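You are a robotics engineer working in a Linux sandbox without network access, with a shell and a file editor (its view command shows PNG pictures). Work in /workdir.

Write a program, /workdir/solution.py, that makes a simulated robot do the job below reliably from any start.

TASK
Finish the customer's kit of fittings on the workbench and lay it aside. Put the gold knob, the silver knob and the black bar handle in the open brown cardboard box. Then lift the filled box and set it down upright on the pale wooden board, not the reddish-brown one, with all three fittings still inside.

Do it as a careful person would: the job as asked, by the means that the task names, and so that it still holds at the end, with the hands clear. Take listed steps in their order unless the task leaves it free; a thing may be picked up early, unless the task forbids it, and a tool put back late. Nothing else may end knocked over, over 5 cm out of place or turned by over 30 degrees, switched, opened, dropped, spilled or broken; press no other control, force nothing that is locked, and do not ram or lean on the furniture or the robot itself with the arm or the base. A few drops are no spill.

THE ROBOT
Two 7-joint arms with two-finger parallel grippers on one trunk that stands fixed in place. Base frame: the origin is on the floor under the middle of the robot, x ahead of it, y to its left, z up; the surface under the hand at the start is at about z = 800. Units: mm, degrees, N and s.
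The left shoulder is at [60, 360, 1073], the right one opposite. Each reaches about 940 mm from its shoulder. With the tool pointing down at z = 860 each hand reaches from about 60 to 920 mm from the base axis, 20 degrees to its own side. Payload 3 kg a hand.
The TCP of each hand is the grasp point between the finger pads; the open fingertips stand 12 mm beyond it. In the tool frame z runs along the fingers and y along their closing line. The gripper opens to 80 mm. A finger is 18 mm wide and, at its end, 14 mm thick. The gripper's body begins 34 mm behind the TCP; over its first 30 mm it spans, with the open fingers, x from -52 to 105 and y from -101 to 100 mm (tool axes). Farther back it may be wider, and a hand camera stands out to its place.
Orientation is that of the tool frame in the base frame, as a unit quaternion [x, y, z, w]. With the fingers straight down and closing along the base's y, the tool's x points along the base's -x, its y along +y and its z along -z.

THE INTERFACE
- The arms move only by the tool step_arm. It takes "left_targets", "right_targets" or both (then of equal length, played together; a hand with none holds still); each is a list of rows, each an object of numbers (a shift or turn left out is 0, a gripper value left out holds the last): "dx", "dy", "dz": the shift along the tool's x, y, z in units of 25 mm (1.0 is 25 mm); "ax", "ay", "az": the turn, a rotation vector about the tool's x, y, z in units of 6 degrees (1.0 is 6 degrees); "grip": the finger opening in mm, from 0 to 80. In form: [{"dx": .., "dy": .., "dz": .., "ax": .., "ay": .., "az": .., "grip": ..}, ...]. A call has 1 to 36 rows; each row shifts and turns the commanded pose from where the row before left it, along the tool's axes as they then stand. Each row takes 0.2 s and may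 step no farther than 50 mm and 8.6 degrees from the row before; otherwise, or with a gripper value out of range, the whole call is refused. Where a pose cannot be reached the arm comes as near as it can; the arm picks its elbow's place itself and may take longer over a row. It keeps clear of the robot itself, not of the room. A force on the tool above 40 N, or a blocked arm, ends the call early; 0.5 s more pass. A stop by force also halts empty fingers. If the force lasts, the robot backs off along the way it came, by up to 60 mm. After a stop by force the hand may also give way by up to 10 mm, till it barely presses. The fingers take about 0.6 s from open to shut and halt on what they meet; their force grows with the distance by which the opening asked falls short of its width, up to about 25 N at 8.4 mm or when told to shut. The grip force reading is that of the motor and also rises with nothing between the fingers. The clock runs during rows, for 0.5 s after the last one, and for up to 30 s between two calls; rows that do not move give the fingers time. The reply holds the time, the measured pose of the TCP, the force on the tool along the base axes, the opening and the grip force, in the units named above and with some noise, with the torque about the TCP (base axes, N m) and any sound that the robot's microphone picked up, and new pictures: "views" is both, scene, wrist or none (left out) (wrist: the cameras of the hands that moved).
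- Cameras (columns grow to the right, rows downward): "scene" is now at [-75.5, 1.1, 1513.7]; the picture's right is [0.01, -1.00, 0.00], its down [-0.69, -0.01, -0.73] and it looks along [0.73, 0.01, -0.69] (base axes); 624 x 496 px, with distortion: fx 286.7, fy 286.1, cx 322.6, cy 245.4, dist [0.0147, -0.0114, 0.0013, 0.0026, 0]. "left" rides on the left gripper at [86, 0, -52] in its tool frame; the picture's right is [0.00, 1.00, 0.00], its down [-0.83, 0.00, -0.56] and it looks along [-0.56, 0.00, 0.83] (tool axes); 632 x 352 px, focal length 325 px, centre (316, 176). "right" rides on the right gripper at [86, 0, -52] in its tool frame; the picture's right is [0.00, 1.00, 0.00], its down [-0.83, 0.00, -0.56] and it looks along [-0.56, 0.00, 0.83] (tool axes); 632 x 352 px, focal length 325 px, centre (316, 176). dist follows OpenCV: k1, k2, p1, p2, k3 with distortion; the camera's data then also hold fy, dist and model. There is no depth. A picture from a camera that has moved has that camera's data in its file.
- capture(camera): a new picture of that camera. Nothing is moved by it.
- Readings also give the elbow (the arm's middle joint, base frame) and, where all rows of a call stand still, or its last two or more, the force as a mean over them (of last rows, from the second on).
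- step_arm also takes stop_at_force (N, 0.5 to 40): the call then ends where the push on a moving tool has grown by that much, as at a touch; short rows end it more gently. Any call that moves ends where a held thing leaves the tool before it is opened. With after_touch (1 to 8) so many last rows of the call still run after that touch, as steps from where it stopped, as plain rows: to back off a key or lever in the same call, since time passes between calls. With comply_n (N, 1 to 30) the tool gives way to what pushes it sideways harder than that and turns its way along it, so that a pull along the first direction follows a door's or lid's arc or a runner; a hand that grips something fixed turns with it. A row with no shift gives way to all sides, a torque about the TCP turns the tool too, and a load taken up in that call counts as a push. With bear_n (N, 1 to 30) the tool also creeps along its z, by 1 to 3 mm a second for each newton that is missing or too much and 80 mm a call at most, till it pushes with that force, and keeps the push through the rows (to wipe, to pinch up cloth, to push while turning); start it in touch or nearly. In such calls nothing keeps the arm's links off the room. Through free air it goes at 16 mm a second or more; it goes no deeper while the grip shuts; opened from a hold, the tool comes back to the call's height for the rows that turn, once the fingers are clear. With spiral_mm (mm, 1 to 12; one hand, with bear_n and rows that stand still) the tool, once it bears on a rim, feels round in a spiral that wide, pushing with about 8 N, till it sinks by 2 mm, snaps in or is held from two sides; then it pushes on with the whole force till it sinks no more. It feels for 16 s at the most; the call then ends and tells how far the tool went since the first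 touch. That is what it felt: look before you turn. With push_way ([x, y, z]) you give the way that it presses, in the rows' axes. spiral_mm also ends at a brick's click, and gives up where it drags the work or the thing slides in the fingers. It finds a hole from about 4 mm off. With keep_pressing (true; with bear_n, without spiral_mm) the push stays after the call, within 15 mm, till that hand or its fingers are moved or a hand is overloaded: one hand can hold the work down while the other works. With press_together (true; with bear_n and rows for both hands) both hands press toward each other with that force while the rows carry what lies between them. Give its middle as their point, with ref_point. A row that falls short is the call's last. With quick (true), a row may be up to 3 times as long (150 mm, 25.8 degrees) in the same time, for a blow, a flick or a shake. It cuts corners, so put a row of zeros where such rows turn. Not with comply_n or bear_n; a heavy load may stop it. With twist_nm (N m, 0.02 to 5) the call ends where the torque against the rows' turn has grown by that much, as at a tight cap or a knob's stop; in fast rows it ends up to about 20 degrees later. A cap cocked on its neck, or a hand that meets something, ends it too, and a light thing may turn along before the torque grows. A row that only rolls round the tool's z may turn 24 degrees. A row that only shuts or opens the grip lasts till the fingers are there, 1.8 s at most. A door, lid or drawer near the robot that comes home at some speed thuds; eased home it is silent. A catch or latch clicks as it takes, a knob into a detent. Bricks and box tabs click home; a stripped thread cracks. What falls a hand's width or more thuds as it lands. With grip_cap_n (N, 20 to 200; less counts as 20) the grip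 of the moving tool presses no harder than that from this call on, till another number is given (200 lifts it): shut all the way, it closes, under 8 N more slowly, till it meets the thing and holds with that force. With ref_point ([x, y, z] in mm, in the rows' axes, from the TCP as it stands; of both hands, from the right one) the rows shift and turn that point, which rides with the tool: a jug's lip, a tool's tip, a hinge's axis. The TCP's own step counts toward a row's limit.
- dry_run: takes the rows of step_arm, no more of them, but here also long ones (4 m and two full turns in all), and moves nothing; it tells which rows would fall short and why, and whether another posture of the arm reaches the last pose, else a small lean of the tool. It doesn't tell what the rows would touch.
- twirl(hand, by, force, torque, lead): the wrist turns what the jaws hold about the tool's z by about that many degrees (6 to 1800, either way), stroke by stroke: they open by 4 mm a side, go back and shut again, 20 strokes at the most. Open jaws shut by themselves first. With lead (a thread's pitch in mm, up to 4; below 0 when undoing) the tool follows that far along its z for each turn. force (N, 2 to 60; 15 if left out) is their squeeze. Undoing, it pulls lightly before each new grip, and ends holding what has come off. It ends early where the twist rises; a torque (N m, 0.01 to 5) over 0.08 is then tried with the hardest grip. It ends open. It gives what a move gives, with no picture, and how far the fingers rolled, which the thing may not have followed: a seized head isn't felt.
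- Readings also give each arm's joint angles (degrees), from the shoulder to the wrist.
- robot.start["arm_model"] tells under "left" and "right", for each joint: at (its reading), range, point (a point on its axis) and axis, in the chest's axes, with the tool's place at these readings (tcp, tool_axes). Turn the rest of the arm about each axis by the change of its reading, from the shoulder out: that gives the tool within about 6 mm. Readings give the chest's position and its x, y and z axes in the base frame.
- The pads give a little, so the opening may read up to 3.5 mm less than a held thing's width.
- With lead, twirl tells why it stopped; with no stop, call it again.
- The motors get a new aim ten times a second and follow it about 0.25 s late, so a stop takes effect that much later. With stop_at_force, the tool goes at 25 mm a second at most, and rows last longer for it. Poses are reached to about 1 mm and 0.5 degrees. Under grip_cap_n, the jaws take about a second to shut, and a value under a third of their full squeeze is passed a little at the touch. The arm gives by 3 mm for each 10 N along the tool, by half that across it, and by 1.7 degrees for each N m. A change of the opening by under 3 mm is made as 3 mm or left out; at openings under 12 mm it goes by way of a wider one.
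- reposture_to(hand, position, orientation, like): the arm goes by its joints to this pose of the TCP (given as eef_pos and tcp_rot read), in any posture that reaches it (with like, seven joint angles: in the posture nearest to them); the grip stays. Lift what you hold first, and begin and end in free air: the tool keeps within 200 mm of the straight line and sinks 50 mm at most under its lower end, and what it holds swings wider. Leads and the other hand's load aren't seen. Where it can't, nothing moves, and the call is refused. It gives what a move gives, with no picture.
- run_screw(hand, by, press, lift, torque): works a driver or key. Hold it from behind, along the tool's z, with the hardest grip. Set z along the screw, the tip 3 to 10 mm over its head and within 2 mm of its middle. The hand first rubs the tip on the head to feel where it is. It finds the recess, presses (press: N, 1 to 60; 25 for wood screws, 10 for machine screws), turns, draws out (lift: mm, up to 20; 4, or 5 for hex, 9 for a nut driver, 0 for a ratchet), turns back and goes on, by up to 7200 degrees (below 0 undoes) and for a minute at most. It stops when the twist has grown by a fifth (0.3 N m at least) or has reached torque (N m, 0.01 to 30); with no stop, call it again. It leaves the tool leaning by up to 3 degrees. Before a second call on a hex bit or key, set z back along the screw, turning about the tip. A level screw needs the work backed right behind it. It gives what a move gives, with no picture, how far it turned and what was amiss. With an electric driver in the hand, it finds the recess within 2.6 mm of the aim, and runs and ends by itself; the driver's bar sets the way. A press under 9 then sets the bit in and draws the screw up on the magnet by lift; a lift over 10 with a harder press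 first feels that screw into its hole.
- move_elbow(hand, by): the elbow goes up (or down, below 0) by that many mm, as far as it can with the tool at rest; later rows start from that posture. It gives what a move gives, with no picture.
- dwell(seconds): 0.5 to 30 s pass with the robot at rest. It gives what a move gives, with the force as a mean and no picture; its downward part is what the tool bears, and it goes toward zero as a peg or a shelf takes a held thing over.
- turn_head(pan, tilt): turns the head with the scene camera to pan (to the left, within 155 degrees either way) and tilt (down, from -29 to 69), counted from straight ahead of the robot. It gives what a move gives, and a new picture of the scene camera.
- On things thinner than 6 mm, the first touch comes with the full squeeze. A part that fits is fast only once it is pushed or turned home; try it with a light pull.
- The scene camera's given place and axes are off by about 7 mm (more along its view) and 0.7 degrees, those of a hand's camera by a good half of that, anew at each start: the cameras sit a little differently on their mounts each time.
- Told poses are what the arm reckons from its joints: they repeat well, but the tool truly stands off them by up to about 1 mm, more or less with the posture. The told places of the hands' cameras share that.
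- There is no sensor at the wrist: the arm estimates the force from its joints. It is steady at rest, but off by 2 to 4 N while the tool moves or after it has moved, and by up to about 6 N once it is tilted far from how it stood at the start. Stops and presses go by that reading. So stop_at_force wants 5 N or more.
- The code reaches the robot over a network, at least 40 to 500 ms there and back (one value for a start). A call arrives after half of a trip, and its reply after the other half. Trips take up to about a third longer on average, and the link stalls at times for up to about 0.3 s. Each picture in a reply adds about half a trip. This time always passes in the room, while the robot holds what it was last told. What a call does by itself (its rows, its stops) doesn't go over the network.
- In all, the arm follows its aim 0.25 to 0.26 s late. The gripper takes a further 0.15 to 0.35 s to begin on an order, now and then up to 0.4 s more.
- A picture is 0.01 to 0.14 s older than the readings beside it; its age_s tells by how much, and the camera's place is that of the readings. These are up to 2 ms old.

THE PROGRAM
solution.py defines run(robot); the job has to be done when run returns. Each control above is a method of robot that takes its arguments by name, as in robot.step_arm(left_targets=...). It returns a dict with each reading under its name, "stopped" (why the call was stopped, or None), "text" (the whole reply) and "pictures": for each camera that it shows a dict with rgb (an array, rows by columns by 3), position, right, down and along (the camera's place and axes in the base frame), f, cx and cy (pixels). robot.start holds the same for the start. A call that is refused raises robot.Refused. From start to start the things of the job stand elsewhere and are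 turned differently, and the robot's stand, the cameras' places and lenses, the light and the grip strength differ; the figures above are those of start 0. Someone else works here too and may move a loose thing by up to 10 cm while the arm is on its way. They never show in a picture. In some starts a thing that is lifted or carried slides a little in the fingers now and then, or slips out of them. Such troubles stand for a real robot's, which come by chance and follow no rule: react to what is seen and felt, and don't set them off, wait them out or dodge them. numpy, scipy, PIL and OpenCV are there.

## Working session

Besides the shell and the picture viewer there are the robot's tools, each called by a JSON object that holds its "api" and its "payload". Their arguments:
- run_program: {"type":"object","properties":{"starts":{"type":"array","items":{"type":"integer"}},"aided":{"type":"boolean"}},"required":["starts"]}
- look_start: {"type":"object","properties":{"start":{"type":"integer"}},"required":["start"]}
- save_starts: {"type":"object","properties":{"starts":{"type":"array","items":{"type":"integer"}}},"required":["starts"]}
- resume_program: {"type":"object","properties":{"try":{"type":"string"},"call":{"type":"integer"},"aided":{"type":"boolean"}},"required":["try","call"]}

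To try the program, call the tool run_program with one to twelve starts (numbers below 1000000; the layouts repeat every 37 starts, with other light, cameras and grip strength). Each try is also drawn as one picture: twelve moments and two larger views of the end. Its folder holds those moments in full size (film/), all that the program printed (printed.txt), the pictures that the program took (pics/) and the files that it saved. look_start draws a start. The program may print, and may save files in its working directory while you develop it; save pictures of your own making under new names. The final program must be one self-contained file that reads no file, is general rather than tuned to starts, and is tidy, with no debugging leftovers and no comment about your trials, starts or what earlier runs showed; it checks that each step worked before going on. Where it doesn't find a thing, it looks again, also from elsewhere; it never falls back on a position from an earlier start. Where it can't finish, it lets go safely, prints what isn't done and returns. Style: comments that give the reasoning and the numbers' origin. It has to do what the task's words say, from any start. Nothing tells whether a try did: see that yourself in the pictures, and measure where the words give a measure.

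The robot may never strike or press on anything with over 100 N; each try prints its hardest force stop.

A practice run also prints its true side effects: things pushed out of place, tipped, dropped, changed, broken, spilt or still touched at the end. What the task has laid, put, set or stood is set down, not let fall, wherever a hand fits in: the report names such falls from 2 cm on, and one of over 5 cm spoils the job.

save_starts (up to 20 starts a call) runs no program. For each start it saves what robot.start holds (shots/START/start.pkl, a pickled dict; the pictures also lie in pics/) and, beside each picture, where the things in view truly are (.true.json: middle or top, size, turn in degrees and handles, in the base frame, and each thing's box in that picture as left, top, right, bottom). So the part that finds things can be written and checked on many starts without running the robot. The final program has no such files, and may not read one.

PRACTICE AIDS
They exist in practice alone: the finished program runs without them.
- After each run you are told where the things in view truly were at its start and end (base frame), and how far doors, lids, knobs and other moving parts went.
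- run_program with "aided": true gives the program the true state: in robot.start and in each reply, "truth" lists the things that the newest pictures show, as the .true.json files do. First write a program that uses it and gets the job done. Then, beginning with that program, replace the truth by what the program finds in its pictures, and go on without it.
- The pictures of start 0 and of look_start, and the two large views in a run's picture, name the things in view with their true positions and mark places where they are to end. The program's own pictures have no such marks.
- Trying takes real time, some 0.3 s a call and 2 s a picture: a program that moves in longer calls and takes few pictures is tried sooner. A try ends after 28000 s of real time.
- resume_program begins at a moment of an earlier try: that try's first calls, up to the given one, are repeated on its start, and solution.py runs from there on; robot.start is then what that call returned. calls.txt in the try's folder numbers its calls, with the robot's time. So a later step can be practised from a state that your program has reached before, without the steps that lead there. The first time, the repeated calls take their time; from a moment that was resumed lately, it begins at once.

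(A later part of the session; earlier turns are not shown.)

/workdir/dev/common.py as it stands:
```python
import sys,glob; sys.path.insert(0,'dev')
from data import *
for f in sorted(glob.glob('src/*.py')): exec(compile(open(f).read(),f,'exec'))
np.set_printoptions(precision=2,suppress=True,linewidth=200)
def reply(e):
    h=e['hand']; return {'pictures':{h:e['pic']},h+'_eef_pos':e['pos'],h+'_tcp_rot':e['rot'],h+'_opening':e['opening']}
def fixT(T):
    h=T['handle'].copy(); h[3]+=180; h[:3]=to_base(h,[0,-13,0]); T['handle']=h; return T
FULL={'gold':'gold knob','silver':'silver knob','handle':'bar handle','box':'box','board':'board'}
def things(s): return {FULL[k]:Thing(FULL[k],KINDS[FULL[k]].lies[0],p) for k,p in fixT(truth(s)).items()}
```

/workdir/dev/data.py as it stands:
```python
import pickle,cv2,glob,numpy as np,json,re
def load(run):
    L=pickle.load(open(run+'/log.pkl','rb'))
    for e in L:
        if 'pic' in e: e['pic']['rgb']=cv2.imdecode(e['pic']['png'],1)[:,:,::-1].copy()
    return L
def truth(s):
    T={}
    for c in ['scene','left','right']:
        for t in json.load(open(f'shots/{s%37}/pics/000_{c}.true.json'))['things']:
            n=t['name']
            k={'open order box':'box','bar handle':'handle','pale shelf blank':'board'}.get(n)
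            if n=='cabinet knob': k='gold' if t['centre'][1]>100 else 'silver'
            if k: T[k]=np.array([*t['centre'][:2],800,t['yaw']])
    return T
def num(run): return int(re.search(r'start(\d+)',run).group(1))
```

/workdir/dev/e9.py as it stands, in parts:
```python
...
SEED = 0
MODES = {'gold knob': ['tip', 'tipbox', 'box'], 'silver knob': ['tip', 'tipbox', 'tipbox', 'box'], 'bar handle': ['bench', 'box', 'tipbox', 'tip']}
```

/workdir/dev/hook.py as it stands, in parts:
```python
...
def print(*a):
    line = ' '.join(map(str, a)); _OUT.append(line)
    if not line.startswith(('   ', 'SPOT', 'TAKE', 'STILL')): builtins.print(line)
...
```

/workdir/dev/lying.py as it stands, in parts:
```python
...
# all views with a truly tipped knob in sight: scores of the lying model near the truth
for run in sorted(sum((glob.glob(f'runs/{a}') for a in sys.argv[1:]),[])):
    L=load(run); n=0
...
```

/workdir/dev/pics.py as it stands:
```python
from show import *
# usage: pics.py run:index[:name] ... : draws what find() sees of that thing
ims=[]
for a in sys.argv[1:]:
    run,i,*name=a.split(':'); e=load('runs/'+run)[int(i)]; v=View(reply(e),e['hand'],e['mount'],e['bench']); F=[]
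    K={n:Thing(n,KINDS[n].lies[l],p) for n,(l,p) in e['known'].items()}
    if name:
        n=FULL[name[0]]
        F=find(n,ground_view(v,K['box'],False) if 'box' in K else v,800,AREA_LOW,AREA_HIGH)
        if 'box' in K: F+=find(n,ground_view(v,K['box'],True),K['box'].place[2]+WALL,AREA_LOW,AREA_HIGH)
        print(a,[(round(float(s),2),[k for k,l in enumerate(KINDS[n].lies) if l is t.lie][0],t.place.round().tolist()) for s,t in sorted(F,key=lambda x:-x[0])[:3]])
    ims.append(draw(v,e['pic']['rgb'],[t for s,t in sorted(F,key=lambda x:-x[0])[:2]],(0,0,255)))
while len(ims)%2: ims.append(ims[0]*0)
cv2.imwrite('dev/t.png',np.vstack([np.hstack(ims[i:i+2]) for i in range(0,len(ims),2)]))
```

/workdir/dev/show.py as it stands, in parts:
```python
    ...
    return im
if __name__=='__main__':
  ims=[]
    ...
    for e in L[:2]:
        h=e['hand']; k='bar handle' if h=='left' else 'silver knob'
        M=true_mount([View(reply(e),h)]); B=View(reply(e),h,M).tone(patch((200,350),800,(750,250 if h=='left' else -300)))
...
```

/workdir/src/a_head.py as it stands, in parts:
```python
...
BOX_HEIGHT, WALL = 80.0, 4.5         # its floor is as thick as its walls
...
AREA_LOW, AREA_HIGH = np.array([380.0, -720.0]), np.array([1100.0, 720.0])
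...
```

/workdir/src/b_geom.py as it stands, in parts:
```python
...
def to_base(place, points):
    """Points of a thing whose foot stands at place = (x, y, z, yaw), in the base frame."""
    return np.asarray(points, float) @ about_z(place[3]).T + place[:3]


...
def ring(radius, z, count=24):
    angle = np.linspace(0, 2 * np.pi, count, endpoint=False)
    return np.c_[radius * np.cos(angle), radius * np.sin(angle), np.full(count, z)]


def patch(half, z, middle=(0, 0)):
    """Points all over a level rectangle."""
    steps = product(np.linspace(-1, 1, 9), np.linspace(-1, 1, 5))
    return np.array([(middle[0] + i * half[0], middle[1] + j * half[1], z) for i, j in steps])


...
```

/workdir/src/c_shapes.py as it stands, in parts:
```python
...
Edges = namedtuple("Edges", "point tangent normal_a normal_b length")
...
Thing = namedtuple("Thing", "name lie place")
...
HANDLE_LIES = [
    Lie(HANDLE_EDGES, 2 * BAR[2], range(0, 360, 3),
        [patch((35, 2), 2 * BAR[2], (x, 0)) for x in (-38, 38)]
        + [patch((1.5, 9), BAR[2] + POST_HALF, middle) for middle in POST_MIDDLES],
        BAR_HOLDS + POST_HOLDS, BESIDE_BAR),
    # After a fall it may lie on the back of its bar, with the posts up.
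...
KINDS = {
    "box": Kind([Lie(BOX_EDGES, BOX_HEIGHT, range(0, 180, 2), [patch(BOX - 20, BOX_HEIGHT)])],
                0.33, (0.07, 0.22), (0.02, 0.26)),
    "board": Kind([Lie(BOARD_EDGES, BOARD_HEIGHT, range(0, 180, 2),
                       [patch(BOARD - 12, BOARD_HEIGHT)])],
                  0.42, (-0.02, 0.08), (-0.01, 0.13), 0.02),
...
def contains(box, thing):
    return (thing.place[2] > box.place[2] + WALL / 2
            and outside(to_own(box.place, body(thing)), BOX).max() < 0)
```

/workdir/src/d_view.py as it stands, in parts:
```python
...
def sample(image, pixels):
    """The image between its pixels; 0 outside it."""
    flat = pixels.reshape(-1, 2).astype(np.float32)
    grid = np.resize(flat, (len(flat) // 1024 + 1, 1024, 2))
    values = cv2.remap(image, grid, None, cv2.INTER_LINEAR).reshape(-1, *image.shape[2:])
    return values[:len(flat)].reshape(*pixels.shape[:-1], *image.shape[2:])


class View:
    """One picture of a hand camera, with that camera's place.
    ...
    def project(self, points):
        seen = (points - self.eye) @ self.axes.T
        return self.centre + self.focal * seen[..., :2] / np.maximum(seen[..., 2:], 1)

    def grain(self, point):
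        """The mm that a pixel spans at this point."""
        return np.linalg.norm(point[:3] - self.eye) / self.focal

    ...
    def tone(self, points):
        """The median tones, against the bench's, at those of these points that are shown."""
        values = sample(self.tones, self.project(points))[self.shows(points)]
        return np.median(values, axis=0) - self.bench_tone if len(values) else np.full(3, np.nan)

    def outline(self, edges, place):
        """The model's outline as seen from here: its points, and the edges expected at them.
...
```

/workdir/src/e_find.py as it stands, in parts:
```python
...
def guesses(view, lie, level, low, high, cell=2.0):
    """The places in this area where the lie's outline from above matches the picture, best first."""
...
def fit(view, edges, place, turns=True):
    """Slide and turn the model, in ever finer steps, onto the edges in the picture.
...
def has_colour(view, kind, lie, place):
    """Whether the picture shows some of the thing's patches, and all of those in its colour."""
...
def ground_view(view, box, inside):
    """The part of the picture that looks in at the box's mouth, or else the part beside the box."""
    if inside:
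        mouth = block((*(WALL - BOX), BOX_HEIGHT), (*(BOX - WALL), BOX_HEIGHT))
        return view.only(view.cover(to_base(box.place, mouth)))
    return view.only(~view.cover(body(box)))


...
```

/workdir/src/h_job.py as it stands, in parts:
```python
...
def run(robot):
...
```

View /workdir/dev/t2.png

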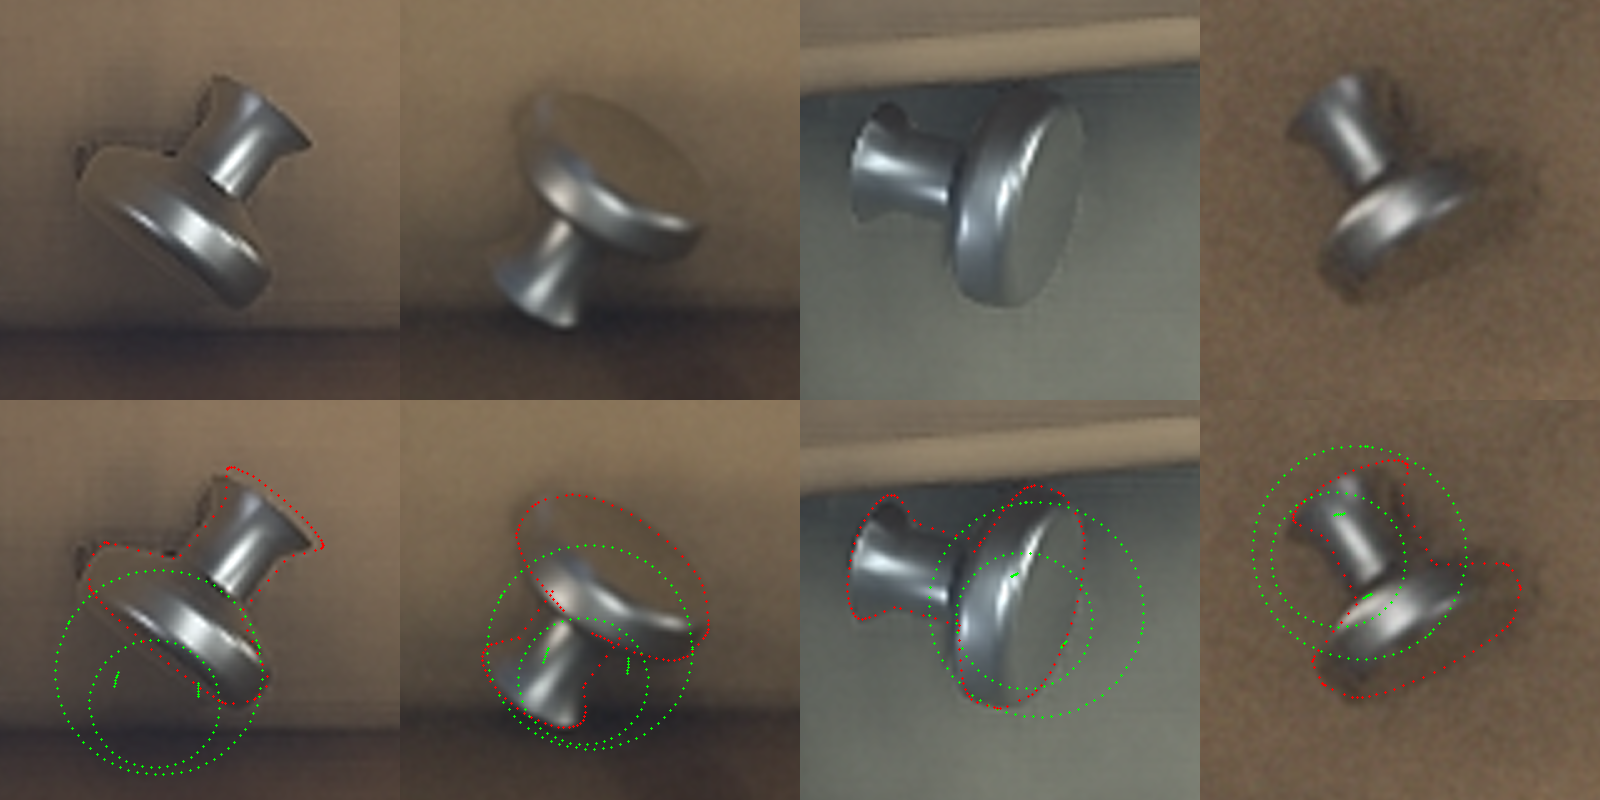

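```bash
cd /workdir && nproc && cat > dev/ph.py <<'E'
from show import *
from multiprocessing import Pool
cv2.setNumThreads(1)
def cross(w,lie,p):
    e=lie.edges; k=np.abs(e.tangent[:,0])<0.5
    pts,ex=w.outline(Edges(*(x[k] for x in e)),p); s=np.linalg.norm(ex,axis=1).sum()
    return ((sample(w.field,w.project(to_base(p,pts)))*ex).sum()/s if s else 0), s
def one(run):
    L=load(run); out=[]
    for i,e in enumerate(L):
        if 'box' not in e['known'] or not e['truth'] or not e['spots']: continue
        v=View(reply(e),e['hand'],e['mount'],e['bench']); box=Thing('box',KINDS['box'].lies[0],e['known']['box'][1])
        tb=[t for t in e['truth'] if 'box' in t['name']]
        if tb and np.linalg.norm(np.array(tb[0]['centre'][:2])-box.place[:2])>12: continue
        for inside in (0,1):
            w=ground_view(v,box,inside); z=box.place[2]+WALL if inside else 800
            if w.free.sum()<500: continue
            for name,ks in (('silver knob',(0,1,2)),('gold knob',(0,1,2)),('bar handle',(0,1))):
                kind=KINDS[name]; T=[t for t in e['truth'] if name.split()[1] in t['name']]
                for k in ks:
                    lie=kind.lies[k]
                    likely=(g for r,g in enumerate(guesses(w,lie,z,AREA_LOW,AREA_HIGH)) if r<2 or has_colour(w,kind,lie,g))
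                    for g in islice(likely,6):
                        p,m,s=fit(w,lie.edges,g,len(lie.yaws)>1)
                        if m*s/(s+.3)<0.2 or not has_colour(w,kind,lie,p): continue
                        if inside and not contains(box,Thing(name,lie,p)): continue
                        c=to_base(p,(lie.edges.point.max(0)+lie.edges.point.min(0))/2)
                        t=min(T,key=lambda t:np.linalg.norm(t['centre'][:2]-c[:2])) if T else None
                        d=np.linalg.norm(t['centre'][:2]-c[:2]) if t else 999
                        f=dict(run=run[5:],i=i,name=name,k=k,inside=inside,p=p,m=m,s=s,d=d,tilt=t['tilt'] if t else 0,grain=v.grain(p),tone=w.tone(to_base(p,lie.patches[0])))
                        if 'handle' in name: f['cross']=cross(w,lie,p)
                        else:
                            f['ring']=w.tone(to_base(p,ring(26,0)+[0,-8*(k==2),0]))
                        out.append(f)
    return out
if __name__=='__main__':
    runs=sorted(sum((glob.glob(f'runs/{a}') for a in sys.argv[1:]),[]))
    with Pool(4) as P: R=sum(P.map(one,runs,1),[])
    pickle.dump(R,open('dev/ph.pkl','wb')); print(len(R))
E
timeout 570 python3 dev/ph.py '024_*' '019_*' '023_*' '018_start1*'
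```

```text
2
```

```bash
cd /workdir && sed -i 's/Pool(4)/Pool(2)/' dev/ph.py && python3 dev/ph.py '024_*' '019_*' '023_*' '018_start1*' > /tmp/ph.out 2>&1
```

```text
Still running in the background as job /tmp/bash_jobs.1000/a48967b8d7c8 (pid 5571).
```

```bash
cd /workdir && cat /tmp/ph.out && cat > dev/ph2.py <<'E'
from common import *
R=pickle.load(open('dev/ph.pkl','rb'))
for f in R: f['sc']=f['m']*f['s']/(f['s']+.3)
def best(F):
    B={}
    for f in F:
        k=(f['run'],f['i'])
        if k not in B or f['sc']>B[k]['sc']: B[k]=f
    return list(B.values())
q=lambda v:np.percentile(v,[0,10,50,90,100]).round(2) if len(v) else ''
for name in ('silver knob','gold knob','bar handle'):
  for k in range(3 if 'knob' in name else 2):
    for inside in (0,1):
      for near,(a,b) in (('close',(0,.9)),('far',(.9,9))):
        F=[f for f in R if f['name']==name and f['k']==k and f['inside']==inside and a<f['grain']<b]
        good=lambda f:f['d']<8 and (f['tilt']>60)==(k>0) and k!=(1 if 'knob' in name else 9)
        T=best([f for f in F if good(f)]); P=best([f for f in F if f['d']>30]); W=best([f for f in F if f['d']<=30 and (f['tilt']>60)!=(k>0)])
        print(name[:6],k,'in ' if inside else 'out',near,'true',len(T),q([f['sc'] for f in T]),'phantom',len(P),q([f['sc'] for f in P])[2:],'wrong lie',len(W),q([f['sc'] for f in W])[2:])
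E
python3 dev/ph2.py
```

```text
10318
silver 0 out close true 50 [0.4  0.41 0.46 0.53 0.6 ] phantom 23 [0.22 0.29 0.32] wrong lie 0 
silver 0 out far true 8 [0.34 0.34 0.4  0.48 0.56] phantom 163 [0.23 0.3  0.4 ] wrong lie 0 
silver 0 in  close true 23 [0.4  0.4  0.56 0.59 0.63] phantom 0  wrong lie 0 
silver 0 in  far true 165 [0.4  0.5  0.56 0.62 0.66] phantom 10 [0.26 0.28 0.3 ] wrong lie 3 [0.2  0.2  0.21]
silver 1 out close true 0  phantom 24 [0.23 0.26 0.29] wrong lie 49 [0.28 0.3  0.32]
silver 1 out far true 0  phantom 91 [0.23 0.28 0.31] wrong lie 7 [0.26 0.36 0.4 ]
silver 1 in  close true 0  phantom 0  wrong lie 23 [0.27 0.35 0.38]
silver 1 in  far true 0  phantom 9 [0.22 0.25 0.25] wrong lie 166 [0.38 0.46 0.5 ]
silver 2 out close true 1 [0.32 0.32 0.32 0.32 0.32] phantom 129 [0.24 0.33 0.38] wrong lie 35 [0.24 0.27 0.34]
silver 2 out far true 0  phantom 400 [0.24 0.3  0.38] wrong lie 5 [0.21 0.26 0.28]
silver 2 in  close true 14 [0.26 0.3  0.32 0.39 0.42] phantom 18 [0.32 0.36 0.38] wrong lie 21 [0.24 0.38 0.4 ]
silver 2 in  far true 57 [0.24 0.28 0.37 0.44 0.46] phantom 208 [0.27 0.38 0.4 ] wrong lie 106 [0.26 0.35 0.39]
gold k 0 out close true 52 [0.47 0.48 0.58 0.62 0.71] phantom 23 [0.21 0.23 0.24] wrong lie 0 
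gold k 0 out far true 4 [0.42 0.44 0.52 0.57 0.58] phantom 215 [0.23 0.28 0.35] wrong lie 0 
gold k 0 in  close true 38 [0.41 0.46 0.6  0.68 0.72] phantom 2 [0.2 0.2 0.2] wrong lie 0 
gold k 0 in  far true 349 [0.22 0.4  0.49 0.62 0.71] phantom 64 [0.22 0.25 0.28] wrong lie 6 [0.22 0.24 0.26]
gold k 1 out close true 0  phantom 20 [0.21 0.24 0.26] wrong lie 52 [0.3  0.36 0.4 ]
gold k 1 out far true 0  phantom 132 [0.22 0.27 0.29] wrong lie 4 [0.32 0.42 0.45]
gold k 1 in  close true 0  phantom 1 [0.22 0.22 0.22] wrong lie 39 [0.3  0.36 0.42]
gold k 1 in  far true 0  phantom 40 [0.21 0.24 0.3 ] wrong lie 335 [0.36 0.44 0.59]
gold k 2 out close true 11 [0.47 0.51 0.55 0.55 0.57] phantom 47 [0.23 0.29 0.35] wrong lie 32 [0.24 0.28 0.29]
gold k 2 out far true 0  phantom 295 [0.26 0.32 0.36] wrong lie 3 [0.29 0.42 0.45]
gold k 2 in  close true 3 [0.2  0.21 0.21 0.23 0.23] phantom 5 [0.23 0.28 0.29] wrong lie 21 [0.23 0.27 0.28]
gold k 2 in  far true 5 [0.23 0.23 0.23 0.26 0.26] phantom 138 [0.24 0.28 0.34] wrong lie 256 [0.24 0.29 0.44]
bar ha 0 out close true 75 [0.28 0.45 0.53 0.64 0.65] phantom 65 [0.29 0.38 0.49] wrong lie 0 
bar ha 0 out far true 63 [0.4  0.43 0.55 0.61 0.7 ] phantom 324 [0.34 0.41 0.5 ] wrong lie 0 
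bar ha 0 in  close true 20 [0.5  0.51 0.55 0.6  0.63] phantom 0  wrong lie 0 
bar ha 0 in  far true 136 [0.3  0.52 0.56 0.61 0.65] phantom 3 [0.21 0.39 0.43] wrong lie 0 
bar ha 1 out close true 0  phantom 142 [0.33 0.43 0.48] wrong lie 75 [0.34 0.39 0.44]
bar ha 1 out far true 0  phantom 377 [0.31 0.38 0.53] wrong lie 82 [0.36 0.44 0.55]
bar ha 1 in  close true 0  phantom 3 [0.29 0.29 0.29] wrong lie 21 [0.39 0.48 0.49]
bar ha 1 in  far true 0  phantom 33 [0.32 0.39 0.42] wrong lie 146 [0.38 0.46 0.54]
```

```bash
cd /workdir && cat > dev/ph3.py <<'E'
exec(open('dev/ph2.py').read().split('for name in')[0])
F=[f for f in R if f['name']=='silver knob' and f['k']==2 and f['sc']>.24]
for lab,G in (('true',best([f for f in F if f['d']<8 and f['tilt']>60])),('ph in',[f for f in F if f['d']>30 and f['inside']]),('ph out',[f for f in F if f['d']>30 and not f['inside']]),('ph out close',[f for f in F if f['d']>30 and not f['inside'] and f['grain']<.9])):
    D=np.array([f['tone']-f['ring'] for f in G]); D=D[~np.isnan(D[:,0])]
    print(lab,len(G),'dlight',q(D[:,0]),'dred',q(D[:,1]),'dyel',q(D[:,2]))
    ok=[f for f in G if (f['tone']-f['ring'])[0]>-.15 and (f['tone']-f['ring'])[2]<-.04]
    print('   pass',len(ok),[(f['run'],f['i'],round(f['sc'],2),f['p'][:2].round().tolist()) for f in sorted(ok,key=lambda f:-f['sc'])[:12]] if lab!='true' else '')
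for k in (0,1):
    F=[f for f in R if f['name']=='bar handle' and f['k']==k and f['sc']>.3]
    T=best([f for f in F if f['d']<6 and f['tilt']<5]); P=[f for f in F if f['d']>40]
    print('handle',k,'true cross m',q([f['cross'][0] for f in T]),'s',q([f['cross'][1] for f in T]),'prod',q([f['cross'][0]*f['cross'][1] for f in T]),'phantom m',q([f['cross'][0] for f in P]),'prod',q([f['cross'][0]*f['cross'][1] for f in P]),len(P))
    for th in (.1,.15,.2,.25): print('   ',th,sum(f['cross'][0]*f['cross'][1]<th for f in T),'of',len(T),'true lost;',len(best([f for f in P if f['cross'][0]*f['cross'][1]>th])),'phantom views left')
E
python3 dev/ph3.py
```

```text
true 72 dlight [-0.29 -0.14  0.06  0.13  0.21] dred [-0.17 -0.16 -0.14 -0.12 -0.03] dyel [-0.29 -0.26 -0.23 -0.15 -0.11]
   pass 65 
ph in 224 dlight [-0.57 -0.51 -0.18 -0.05  0.07] dred [-0.22 -0.19 -0.17 -0.16  0.02] dyel [-0.38 -0.36 -0.28 -0.25  0.01]
   pass 81 [('024_start42', 58, np.float64(0.38), [577.0, 45.0]), ('024_start42', 58, np.float64(0.38), [577.0, 45.0]), ('024_start42', 60, np.float64(0.37), [578.0, 45.0]), ('024_start42', 70, np.float64(0.37), [578.0, 46.0]), ('024_start42', 60, np.float64(0.37), [578.0, 45.0]), ('023_start30', 51, np.float64(0.37), [636.0, -73.0]), ('023_start30', 54, np.float64(0.37), [636.0, -73.0]), ('023_start30', 53, np.float64(0.36), [636.0, -73.0]), ('023_start30', 14, np.float64(0.35), [639.0, -74.0]), ('019_start28', 19, np.float64(0.34), [739.0, 27.0]), ('019_start32', 39, np.float64(0.34), [789.0, -15.0]), ('023_start30', 60, np.float64(0.34), [742.0, -315.0])]
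ph out 350 dlight [-0.85 -0.42 -0.1   0.14  0.61] dred [-0.16 -0.1  -0.04  0.    0.09] dyel [-0.54 -0.25 -0.1   0.01  0.09]
   pass 72 [('024_start41', 39, np.float64(0.32), [830.0, 324.0]), ('024_start42', 53, np.float64(0.32), [954.0, 225.0]), ('024_start41', 51, np.float64(0.32), [834.0, 301.0]), ('024_start41', 17, np.float64(0.31), [936.0, -547.0]), ('024_start41', 17, np.float64(0.31), [936.0, -547.0]), ('019_start24', 18, np.float64(0.31), [504.0, 333.0]), ('024_start42', 65, np.float64(0.31), [954.0, 225.0]), ('019_start29', 20, np.float64(0.3), [667.0, 315.0]), ('024_start41', 39, np.float64(0.3), [858.0, 223.0]), ('024_start36', 46, np.float64(0.3), [937.0, -505.0]), ('024_start36', 30, np.float64(0.29), [937.0, -491.0]), ('024_start36', 38, np.float64(0.29), [832.0, 351.0])]
ph out close 86 dlight [-0.65 -0.46 -0.29 -0.05  0.17] dred [-0.12 -0.08 -0.05  0.    0.05] dyel [-0.27 -0.2  -0.15 -0.    0.03]
   pass 8 [('019_start24', 18, np.float64(0.31), [504.0, 333.0]), ('019_start29', 20, np.float64(0.3), [667.0, 315.0]), ('019_start31', 29, np.float64(0.27), [688.0, 204.0]), ('024_start35', 39, np.float64(0.26), [489.0, 346.0]), ('019_start29', 20, np.float64(0.25), [616.0, 201.0]), ('024_start35', 156, np.float64(0.25), [503.0, 387.0]), ('019_start32', 22, np.float64(0.25), [499.0, -541.0]), ('024_start35', 107, np.float64(0.24), [500.0, -79.0])]
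handle 0 true cross m [0.   0.5  0.61 0.82 1.01] s [0.  0.5 1.  1.  1. ] prod [0.   0.31 0.54 0.65 0.76] phantom m [-0.26  0.11  0.26  0.52  1.12] prod [-0.08  0.06  0.17  0.35  0.41] 813
    0.1 1 of 292 true lost; 245 phantom views left
    0.15 5 of 292 true lost; 211 phantom views left
    0.2 8 of 292 true lost; 141 phantom views left
    0.25 12 of 292 true lost; 97 phantom views left
handle 1 true cross m  s  prod  phantom m [-0.42 -0.02  0.19  0.39  0.8 ] prod [-0.18 -0.02  0.13  0.23  0.44] 819
    0.1 0 of 0 true lost; 221 phantom views left
    0.15 0 of 0 true lost; 168 phantom views left
    0.2 0 of 0 true lost; 73 phantom views left
    0.25 0 of 0 true lost; 30 phantom views left
```

```bash
cd /workdir && cat > dev/ph4.py <<'E'
exec(open('dev/ph2.py').read().split('for name in')[0])
F=[f for f in R if f['name']=='bar handle']
tv={(f['run'],f['i']) for f in F if f['d']<8 and f['sc']>.3}
for k in (0,1):
  for lab,a,b in (('close',0,.9),('far',.9,9)):
    P=best([f for f in F if f['k']==k and f['d']>100 and a<f['grain']<b and f['sc']>.3 and f['cross'][0]*f['cross'][1]>.2])
    print(k,lab,len(P),'of',len(best([f for f in F if f['k']==k and f['d']>100 and a<f['grain']<b and f['sc']>.3])))
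    for f in sorted(P,key=lambda f:-f['sc'])[:6]: print('   ',f['run'],f['i'],f['p'].round(),f"sc {f['sc']:.2f} m {f['m']:.2f} s {f['s']:.2f} cross {f['cross'][0]:.2f} {f['cross'][1]:.2f}",f['tone'])
T=best([f for f in F if f['k']==0 and f['d']<6 and f['tilt']<5])
print('true tone',q([f['tone'][0] for f in T if f['tone'][0]==f['tone'][0]]))
for f in T:
    if f['cross'][0]*f['cross'][1]<.22: print('   T',f['run'],f['i'],f['inside'],f"g {f['grain']:.2f} sc {f['sc']:.2f} m {f['m']:.2f} s {f['s']:.2f} cross {f['cross'][0]:.2f} {f['cross'][1]:.2f}")
E
python3 dev/ph4.py
```

```text
0 close 10 of 19
    018_start17 17 [754. 159. 800. 280.] sc 0.42 m 0.78 s 0.35 cross 0.71 0.57 [-0.42 -0.05 -0.17]
    024_start36 8 [580. 168. 800.  87.] sc 0.38 m 0.72 s 0.34 cross 0.76 0.45 [nan nan nan]
    018_start14 16 [644. 115. 800. 269.] sc 0.36 m 0.66 s 0.37 cross 0.65 0.57 [-0.5  -0.06 -0.18]
    024_start35 163 [517. 505. 800.  80.] sc 0.32 m 0.42 s 1.00 cross 0.21 1.00 [-0.83 -0.06 -0.24]
    024_start35 171 [ 649. -326.  800.  227.] sc 0.32 m 0.45 s 0.73 cross 0.41 0.50 [-0.27 -0.01 -0.06]
    018_start17 16 [755. 159. 800. 280.] sc 0.32 m 0.59 s 0.35 cross 0.56 0.50 [-0.35 -0.06 -0.16]
0 far 131 of 256
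    024_start35 60 [ 526. -374.  800.   91.] sc 0.48 m 0.62 s 1.00 cross 0.21 1.00 [-0.62  0.   -0.14]
    019_start33 13 [963. 120. 800. 180.] sc 0.47 m 0.68 s 0.71 cross 0.51 0.50 [-0.81 -0.08 -0.25]
    024_start35 101 [ 526. -377.  800.   91.] sc 0.47 m 0.62 s 1.00 cross 0.22 1.00 [-0.67  0.01 -0.14]
    024_start35 95 [ 529. -103.  800.   91.] sc 0.46 m 0.60 s 1.00 cross 0.21 0.96 [-0.76 -0.04 -0.2 ]
    024_start35 140 [ 526. -309.  800.   90.] sc 0.44 m 0.58 s 1.00 cross 0.21 1.00 [-0.83 -0.05 -0.23]
    024_start35 150 [ 526. -395.  800.   91.] sc 0.44 m 0.58 s 1.00 cross 0.22 1.00 [-0.68 -0.   -0.14]
1 close 10 of 72
    024_start35 186 [ 524. -178.  800.   90.] sc 0.43 m 0.56 s 1.00 cross 0.20 1.00 [-0.82 -0.07 -0.21]
    024_start35 123 [ 510. -208.  800.   95.] sc 0.42 m 0.55 s 0.97 cross 0.32 0.93 [-0.78 -0.04 -0.24]
    024_start36 16 [ 422. -143.  800.   90.] sc 0.40 m 0.53 s 1.00 cross 0.38 1.00 [-0.85 -0.09 -0.25]
    024_start35 41 [527. 510. 800.  84.] sc 0.39 m 0.51 s 0.91 cross 0.29 0.90 [-0.8  -0.07 -0.26]
    024_start35 39 [489. 187. 800.  90.] sc 0.37 m 0.48 s 0.96 cross 0.30 0.91 [-0.88 -0.12 -0.31]
    024_start35 38 [503. 325. 800.  90.] sc 0.36 m 0.47 s 1.00 cross 0.20 1.00 [-0.83 -0.09 -0.26]
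1 far 58 of 215
    024_start35 117 [ 526. -401.  800.   91.] sc 0.44 m 0.58 s 1.00 cross 0.37 1.00 [-0.66  0.01 -0.15]
    024_start35 124 [ 514. -334.  800.   91.] sc 0.44 m 0.58 s 1.00 cross 0.26 1.00 [-0.73 -0.04 -0.24]
    024_start35 22 [ 526. -407.  800.   91.] sc 0.44 m 0.57 s 1.00 cross 0.34 1.00 [-0.66  0.   -0.15]
    024_start35 60 [ 526. -405.  800.   91.] sc 0.43 m 0.56 s 1.00 cross 0.33 1.00 [-0.59  0.01 -0.13]
    024_start35 84 [ 528. -133.  800.   92.] sc 0.42 m 0.56 s 0.87 cross 0.42 0.68 [-0.79 -0.04 -0.22]
    024_start35 170 [ 526. -402.  800.   91.] sc 0.41 m 0.53 s 1.00 cross 0.36 1.00 [-0.71 -0.   -0.15]
true tone [-0.99 -0.63 -0.38 -0.18  0.04]
   T 018_start12 16 0 g 0.65 sc 0.37 m 0.48 s 1.00 cross 0.17 1.00
   T 018_start17 21 1 g 1.41 sc 0.50 m 0.87 s 0.41 cross 1.01 0.17
   T 019_start23 20 1 g 1.35 sc 0.46 m 1.00 s 0.25 cross 0.00 0.00
   T 024_start36 11 0 g 1.32 sc 0.43 m 0.98 s 0.23 cross 0.91 0.13
   T 024_start36 12 0 g 1.31 sc 0.40 m 1.00 s 0.20 cross 0.82 0.13
   T 024_start36 31 0 g 1.32 sc 0.45 m 0.96 s 0.27 cross 0.91 0.13
   T 024_start42 4 0 g 1.11 sc 0.54 m 0.89 s 0.46 cross 0.74 0.27
   T 024_start42 8 0 g 0.81 sc 0.34 m 0.68 s 0.30 cross 0.61 0.20
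   T 024_start42 19 0 g 1.11 sc 0.55 m 0.91 s 0.45 cross 0.76 0.27
```

```bash
cd /workdir && python3 dev/pics.py 024_start35:0 024_start35:60:handle 024_start35:186:handle 024_start36:16:handle 019_start33:13:handle 018_start12:16:handle
```

```text
024_start35:60:handle [(0.54, 0, [670.0, 190.0, 804.0, 259.0]), (0.48, 0, [526.0, -374.0, 800.0, 91.0]), (0.48, 0, [526.0, -374.0, 800.0, 91.0])]
024_start35:186:handle [(0.39, 1, [524.0, -178.0, 800.0, 90.0]), (0.37, 1, [524.0, -198.0, 800.0, 90.0]), (0.37, 1, [524.0, -198.0, 800.0, 90.0])]
024_start36:16:handle [(0.38, 0, [423.0, -129.0, 800.0, 90.0]), (0.38, 0, [423.0, -117.0, 800.0, 90.0]), (0.36, 1, [422.0, -143.0, 800.0, 90.0])]
019_start33:13:handle [(0.47, 0, [963.0, 120.0, 800.0, 180.0]), (0.47, 0, [964.0, 120.0, 800.0, 180.0]), (0.44, 0, [944.0, 119.0, 800.0, 180.0])]
018_start12:16:handle [(0.37, 0, [542.0, 230.0, 800.0, 198.0]), (0.35, 0, [552.0, 233.0, 800.0, 198.0])]
```

View /workdir/dev/t.png

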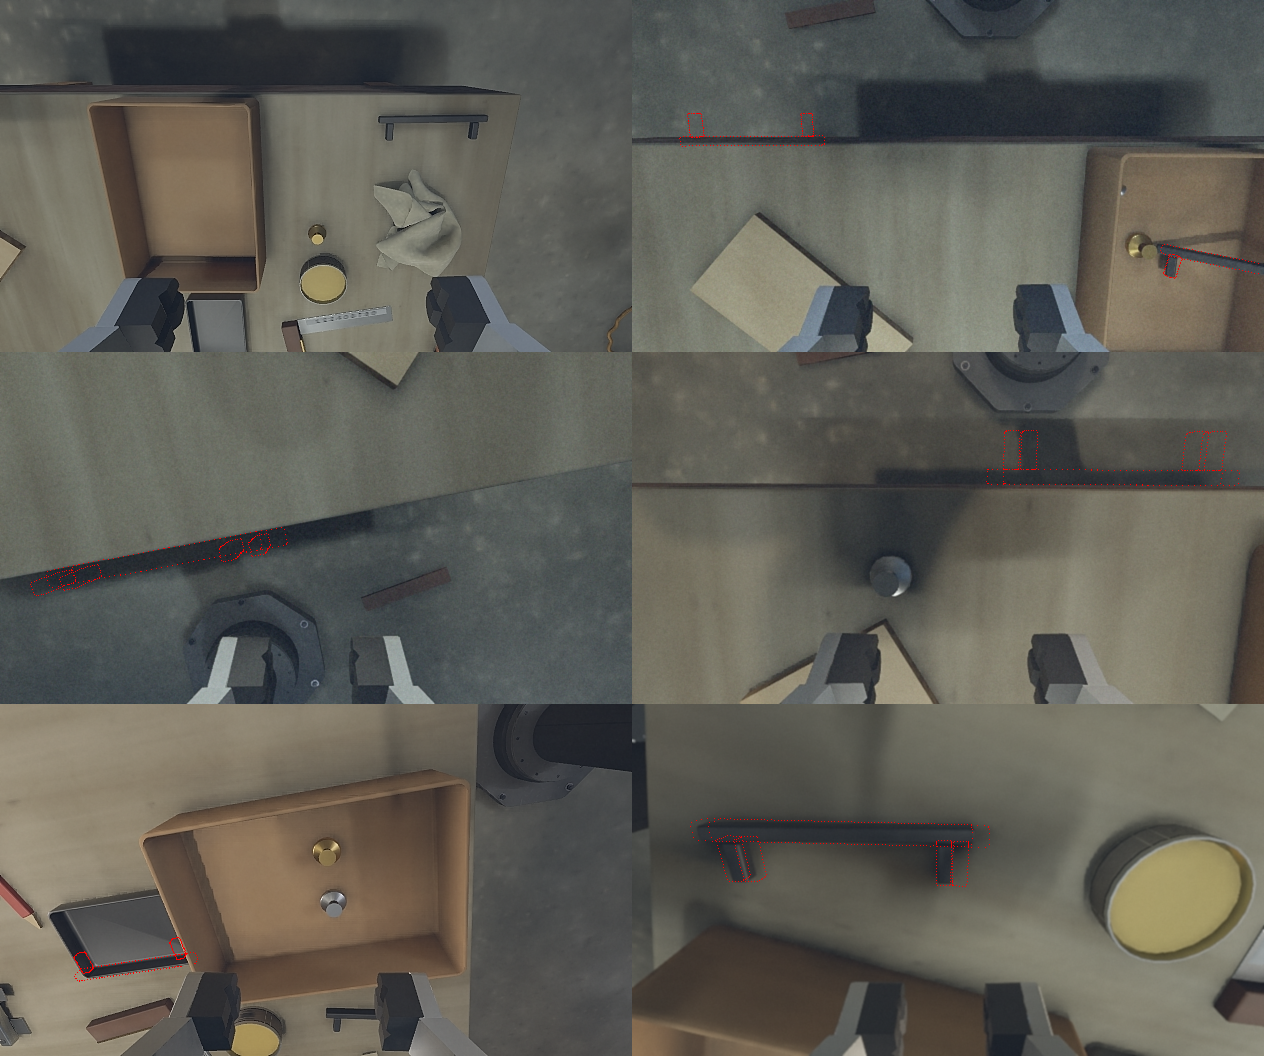

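```bash
cd /workdir && cat > dev/ph5.py <<'E'
from show import *
exec(open('dev/ph2.py').read().split('for name in')[0].split('\n',1)[1])
F=[f for f in R if f['name']=='bar handle' and f['k']==0 and f['sc']>.28]
T=best([f for f in F if f['d']<6 and f['tilt']<5]); P=best([f for f in F if 100<f['d'] and not f['inside'] and not(f['d']==999 and f['cross'][0]>.55 and f['s']<.6)])
lie=HANDLE_LIES[0]; e0=lie.edges; W=e0._replace(length=e0.length*np.where(np.abs(e0.tangent[:,0])<.5,3,1))
for run in sorted({f['run'] for f in T+P}):
    L=load('runs/'+run)
    for f in T+P:
        if f['run']!=run: continue
        e=L[f['i']]; v=View(reply(e),e['hand'],e['mount'],e['bench']); w=ground_view(v,Thing('box',KINDS['box'].lies[0],e['known']['box'][1]),f['inside'])
        p,m,s=fit(w,W,f['p']); f['sc3']=m*s/(s+.3)
        f['g']=np.array([w.tone(to_base(p,patch((70,3),0,(0,y)))) for y in (-16,16,-30,45)])
        f['posts']=np.array([w.tone(to_base(p,x)) for x in lie.patches])
pickle.dump((T,P),open('dev/ph5.pkl','wb'))
E
python3 dev/ph5.py; cat > dev/ph6.py <<'E'
from common import *
import warnings; warnings.simplefilter('ignore')
T,P=pickle.load(open('dev/ph5.pkl','rb')); q=lambda v:np.nanpercentile(v,[0,3,10,50,90,97,100]).round(2)
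for lab,G in (('T close',[f for f in T if f['grain']<.9 and f['s']>.6]),('T far',[f for f in T if f['grain']>=.9 and f['s']>.6]),('P close',[f for f in P if f['grain']<.9]),('P far',[f for f in P if f['grain']>=.9])):
    print(lab,len(G),'sc',q([f['sc'] for f in G]),'sc3',q([f['sc3'] for f in G]))
    print('    min ground yellow',q([np.nanmin(f['g'][:2,2]) for f in G]),'min light',q([np.nanmin(f['g'][:2,0]) for f in G]))
    print('    contrast yel',q([np.nanmin(f['g'][:2,2])-np.nanmax(f['posts'][:,2]) for f in G]),'light',q([np.nanmin(f['g'][:2,0])-np.nanmax(f['posts'][:,0]) for f in G]))
E
python3 dev/ph6.py
```

```text
T close 86 sc [0.34 0.38 0.46 0.54 0.61 0.64 0.65] sc3 [0.29 0.39 0.43 0.51 0.56 0.61 0.61]
    min ground yellow [-0.26 -0.16 -0.1  -0.03  0.08  0.11  0.14] min light [-0.85 -0.66 -0.55 -0.26 -0.08 -0.03  0.03]
    contrast yel [-0.02  0.03  0.08  0.14  0.24  0.27  0.28] light [-0.3  -0.2  -0.16  0.02  0.25  0.3   0.38]
T far 165 sc [0.43 0.5  0.53 0.57 0.62 0.64 0.7 ] sc3 [0.37 0.45 0.47 0.52 0.57 0.6  0.66]
    min ground yellow [-0.2  -0.03 -0.01  0.08  0.12  0.14  0.15] min light [-0.83 -0.54 -0.4  -0.23 -0.06 -0.01  0.04]
    contrast yel [-0.    0.14  0.15  0.24  0.28  0.3   0.3 ] light [-0.43 -0.18 -0.12 -0.02  0.24  0.33  0.39]
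P close 24 sc [0.28 0.29 0.3  0.32 0.38 0.44 0.49] sc3 [0.16 0.17 0.21 0.25 0.38 0.43 0.44]
    min ground yellow [-0.16 -0.16 -0.16 -0.1  -0.03 -0.02 -0.01] min light [-0.7  -0.63 -0.54 -0.29 -0.04 -0.    0.05]
    contrast yel [-0.07 -0.06 -0.03 -0.    0.11  0.13  0.13] light [-0.44 -0.43 -0.3  -0.03  0.15  0.36  0.36]
P far 271 sc [0.28 0.29 0.31 0.35 0.42 0.47 0.5 ] sc3 [0.18 0.22 0.25 0.29 0.38 0.43 0.44]
    min ground yellow [-0.31 -0.19 -0.17 -0.13 -0.09 -0.03  0.01] min light [-0.85 -0.53 -0.31 -0.08  0.13  0.2   0.24]
    contrast yel [-0.11 -0.04 -0.01  0.    0.07  0.08  0.24] light [-0.52 -0.27 -0.17 -0.02  0.14  0.38  0.68]
```

```bash
cd /workdir && cat >> dev/ph6.py <<'E'
c=lambda f:np.nanmin(f['g'][:2,2])-np.nanmax(f['posts'][:,2])
for th,ct in ((.3,-1),(.33,-1),(.35,-1),(.33,.02),(.33,.04),(.35,.04)):
    ok=lambda f:f['sc3']>th and not c(f)<ct
    print(th,ct,'true lost',sum(not ok(f) for f in T if f['s']>.6),'P close',[(f['run'],f['i'],f['p'][:2].round().tolist()) for f in P if ok(f) and f['grain']<.9],'P far',sum(ok(f) for f in P if f['grain']>=.9))
E
python3 dev/ph6.py | tail -6
```

```text
0.3 -1 true lost 1 P close [('018_start14', 16, [644.0, 115.0]), ('018_start17', 16, [755.0, 159.0]), ('018_start17', 17, [754.0, 159.0]), ('019_start32', 29, [559.0, 48.0]), ('019_start32', 37, [630.0, 333.0]), ('024_start35', 171, [649.0, -326.0]), ('024_start36', 8, [580.0, 168.0])] P far 116
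0.33 -1 true lost 1 P close [('018_start14', 16, [644.0, 115.0]), ('018_start17', 16, [755.0, 159.0]), ('018_start17', 17, [754.0, 159.0]), ('019_start32', 29, [559.0, 48.0]), ('024_start36', 8, [580.0, 168.0])] P far 70
0.35 -1 true lost 1 P close [('018_start14', 16, [644.0, 115.0]), ('018_start17', 17, [754.0, 159.0]), ('024_start36', 8, [580.0, 168.0])] P far 55
0.33 0.02 true lost 3 P close [('018_start14', 16, [644.0, 115.0]), ('018_start17', 16, [755.0, 159.0]), ('018_start17', 17, [754.0, 159.0]), ('019_start32', 29, [559.0, 48.0]), ('024_start36', 8, [580.0, 168.0])] P far 27
0.33 0.04 true lost 5 P close [('018_start14', 16, [644.0, 115.0]), ('018_start17', 16, [755.0, 159.0]), ('018_start17', 17, [754.0, 159.0]), ('019_start32', 29, [559.0, 48.0]), ('024_start36', 8, [580.0, 168.0])] P far 27
0.35 0.04 true lost 5 P close [('018_start14', 16, [644.0, 115.0]), ('018_start17', 17, [754.0, 159.0]), ('024_start36', 8, [580.0, 168.0])] P far 26
```

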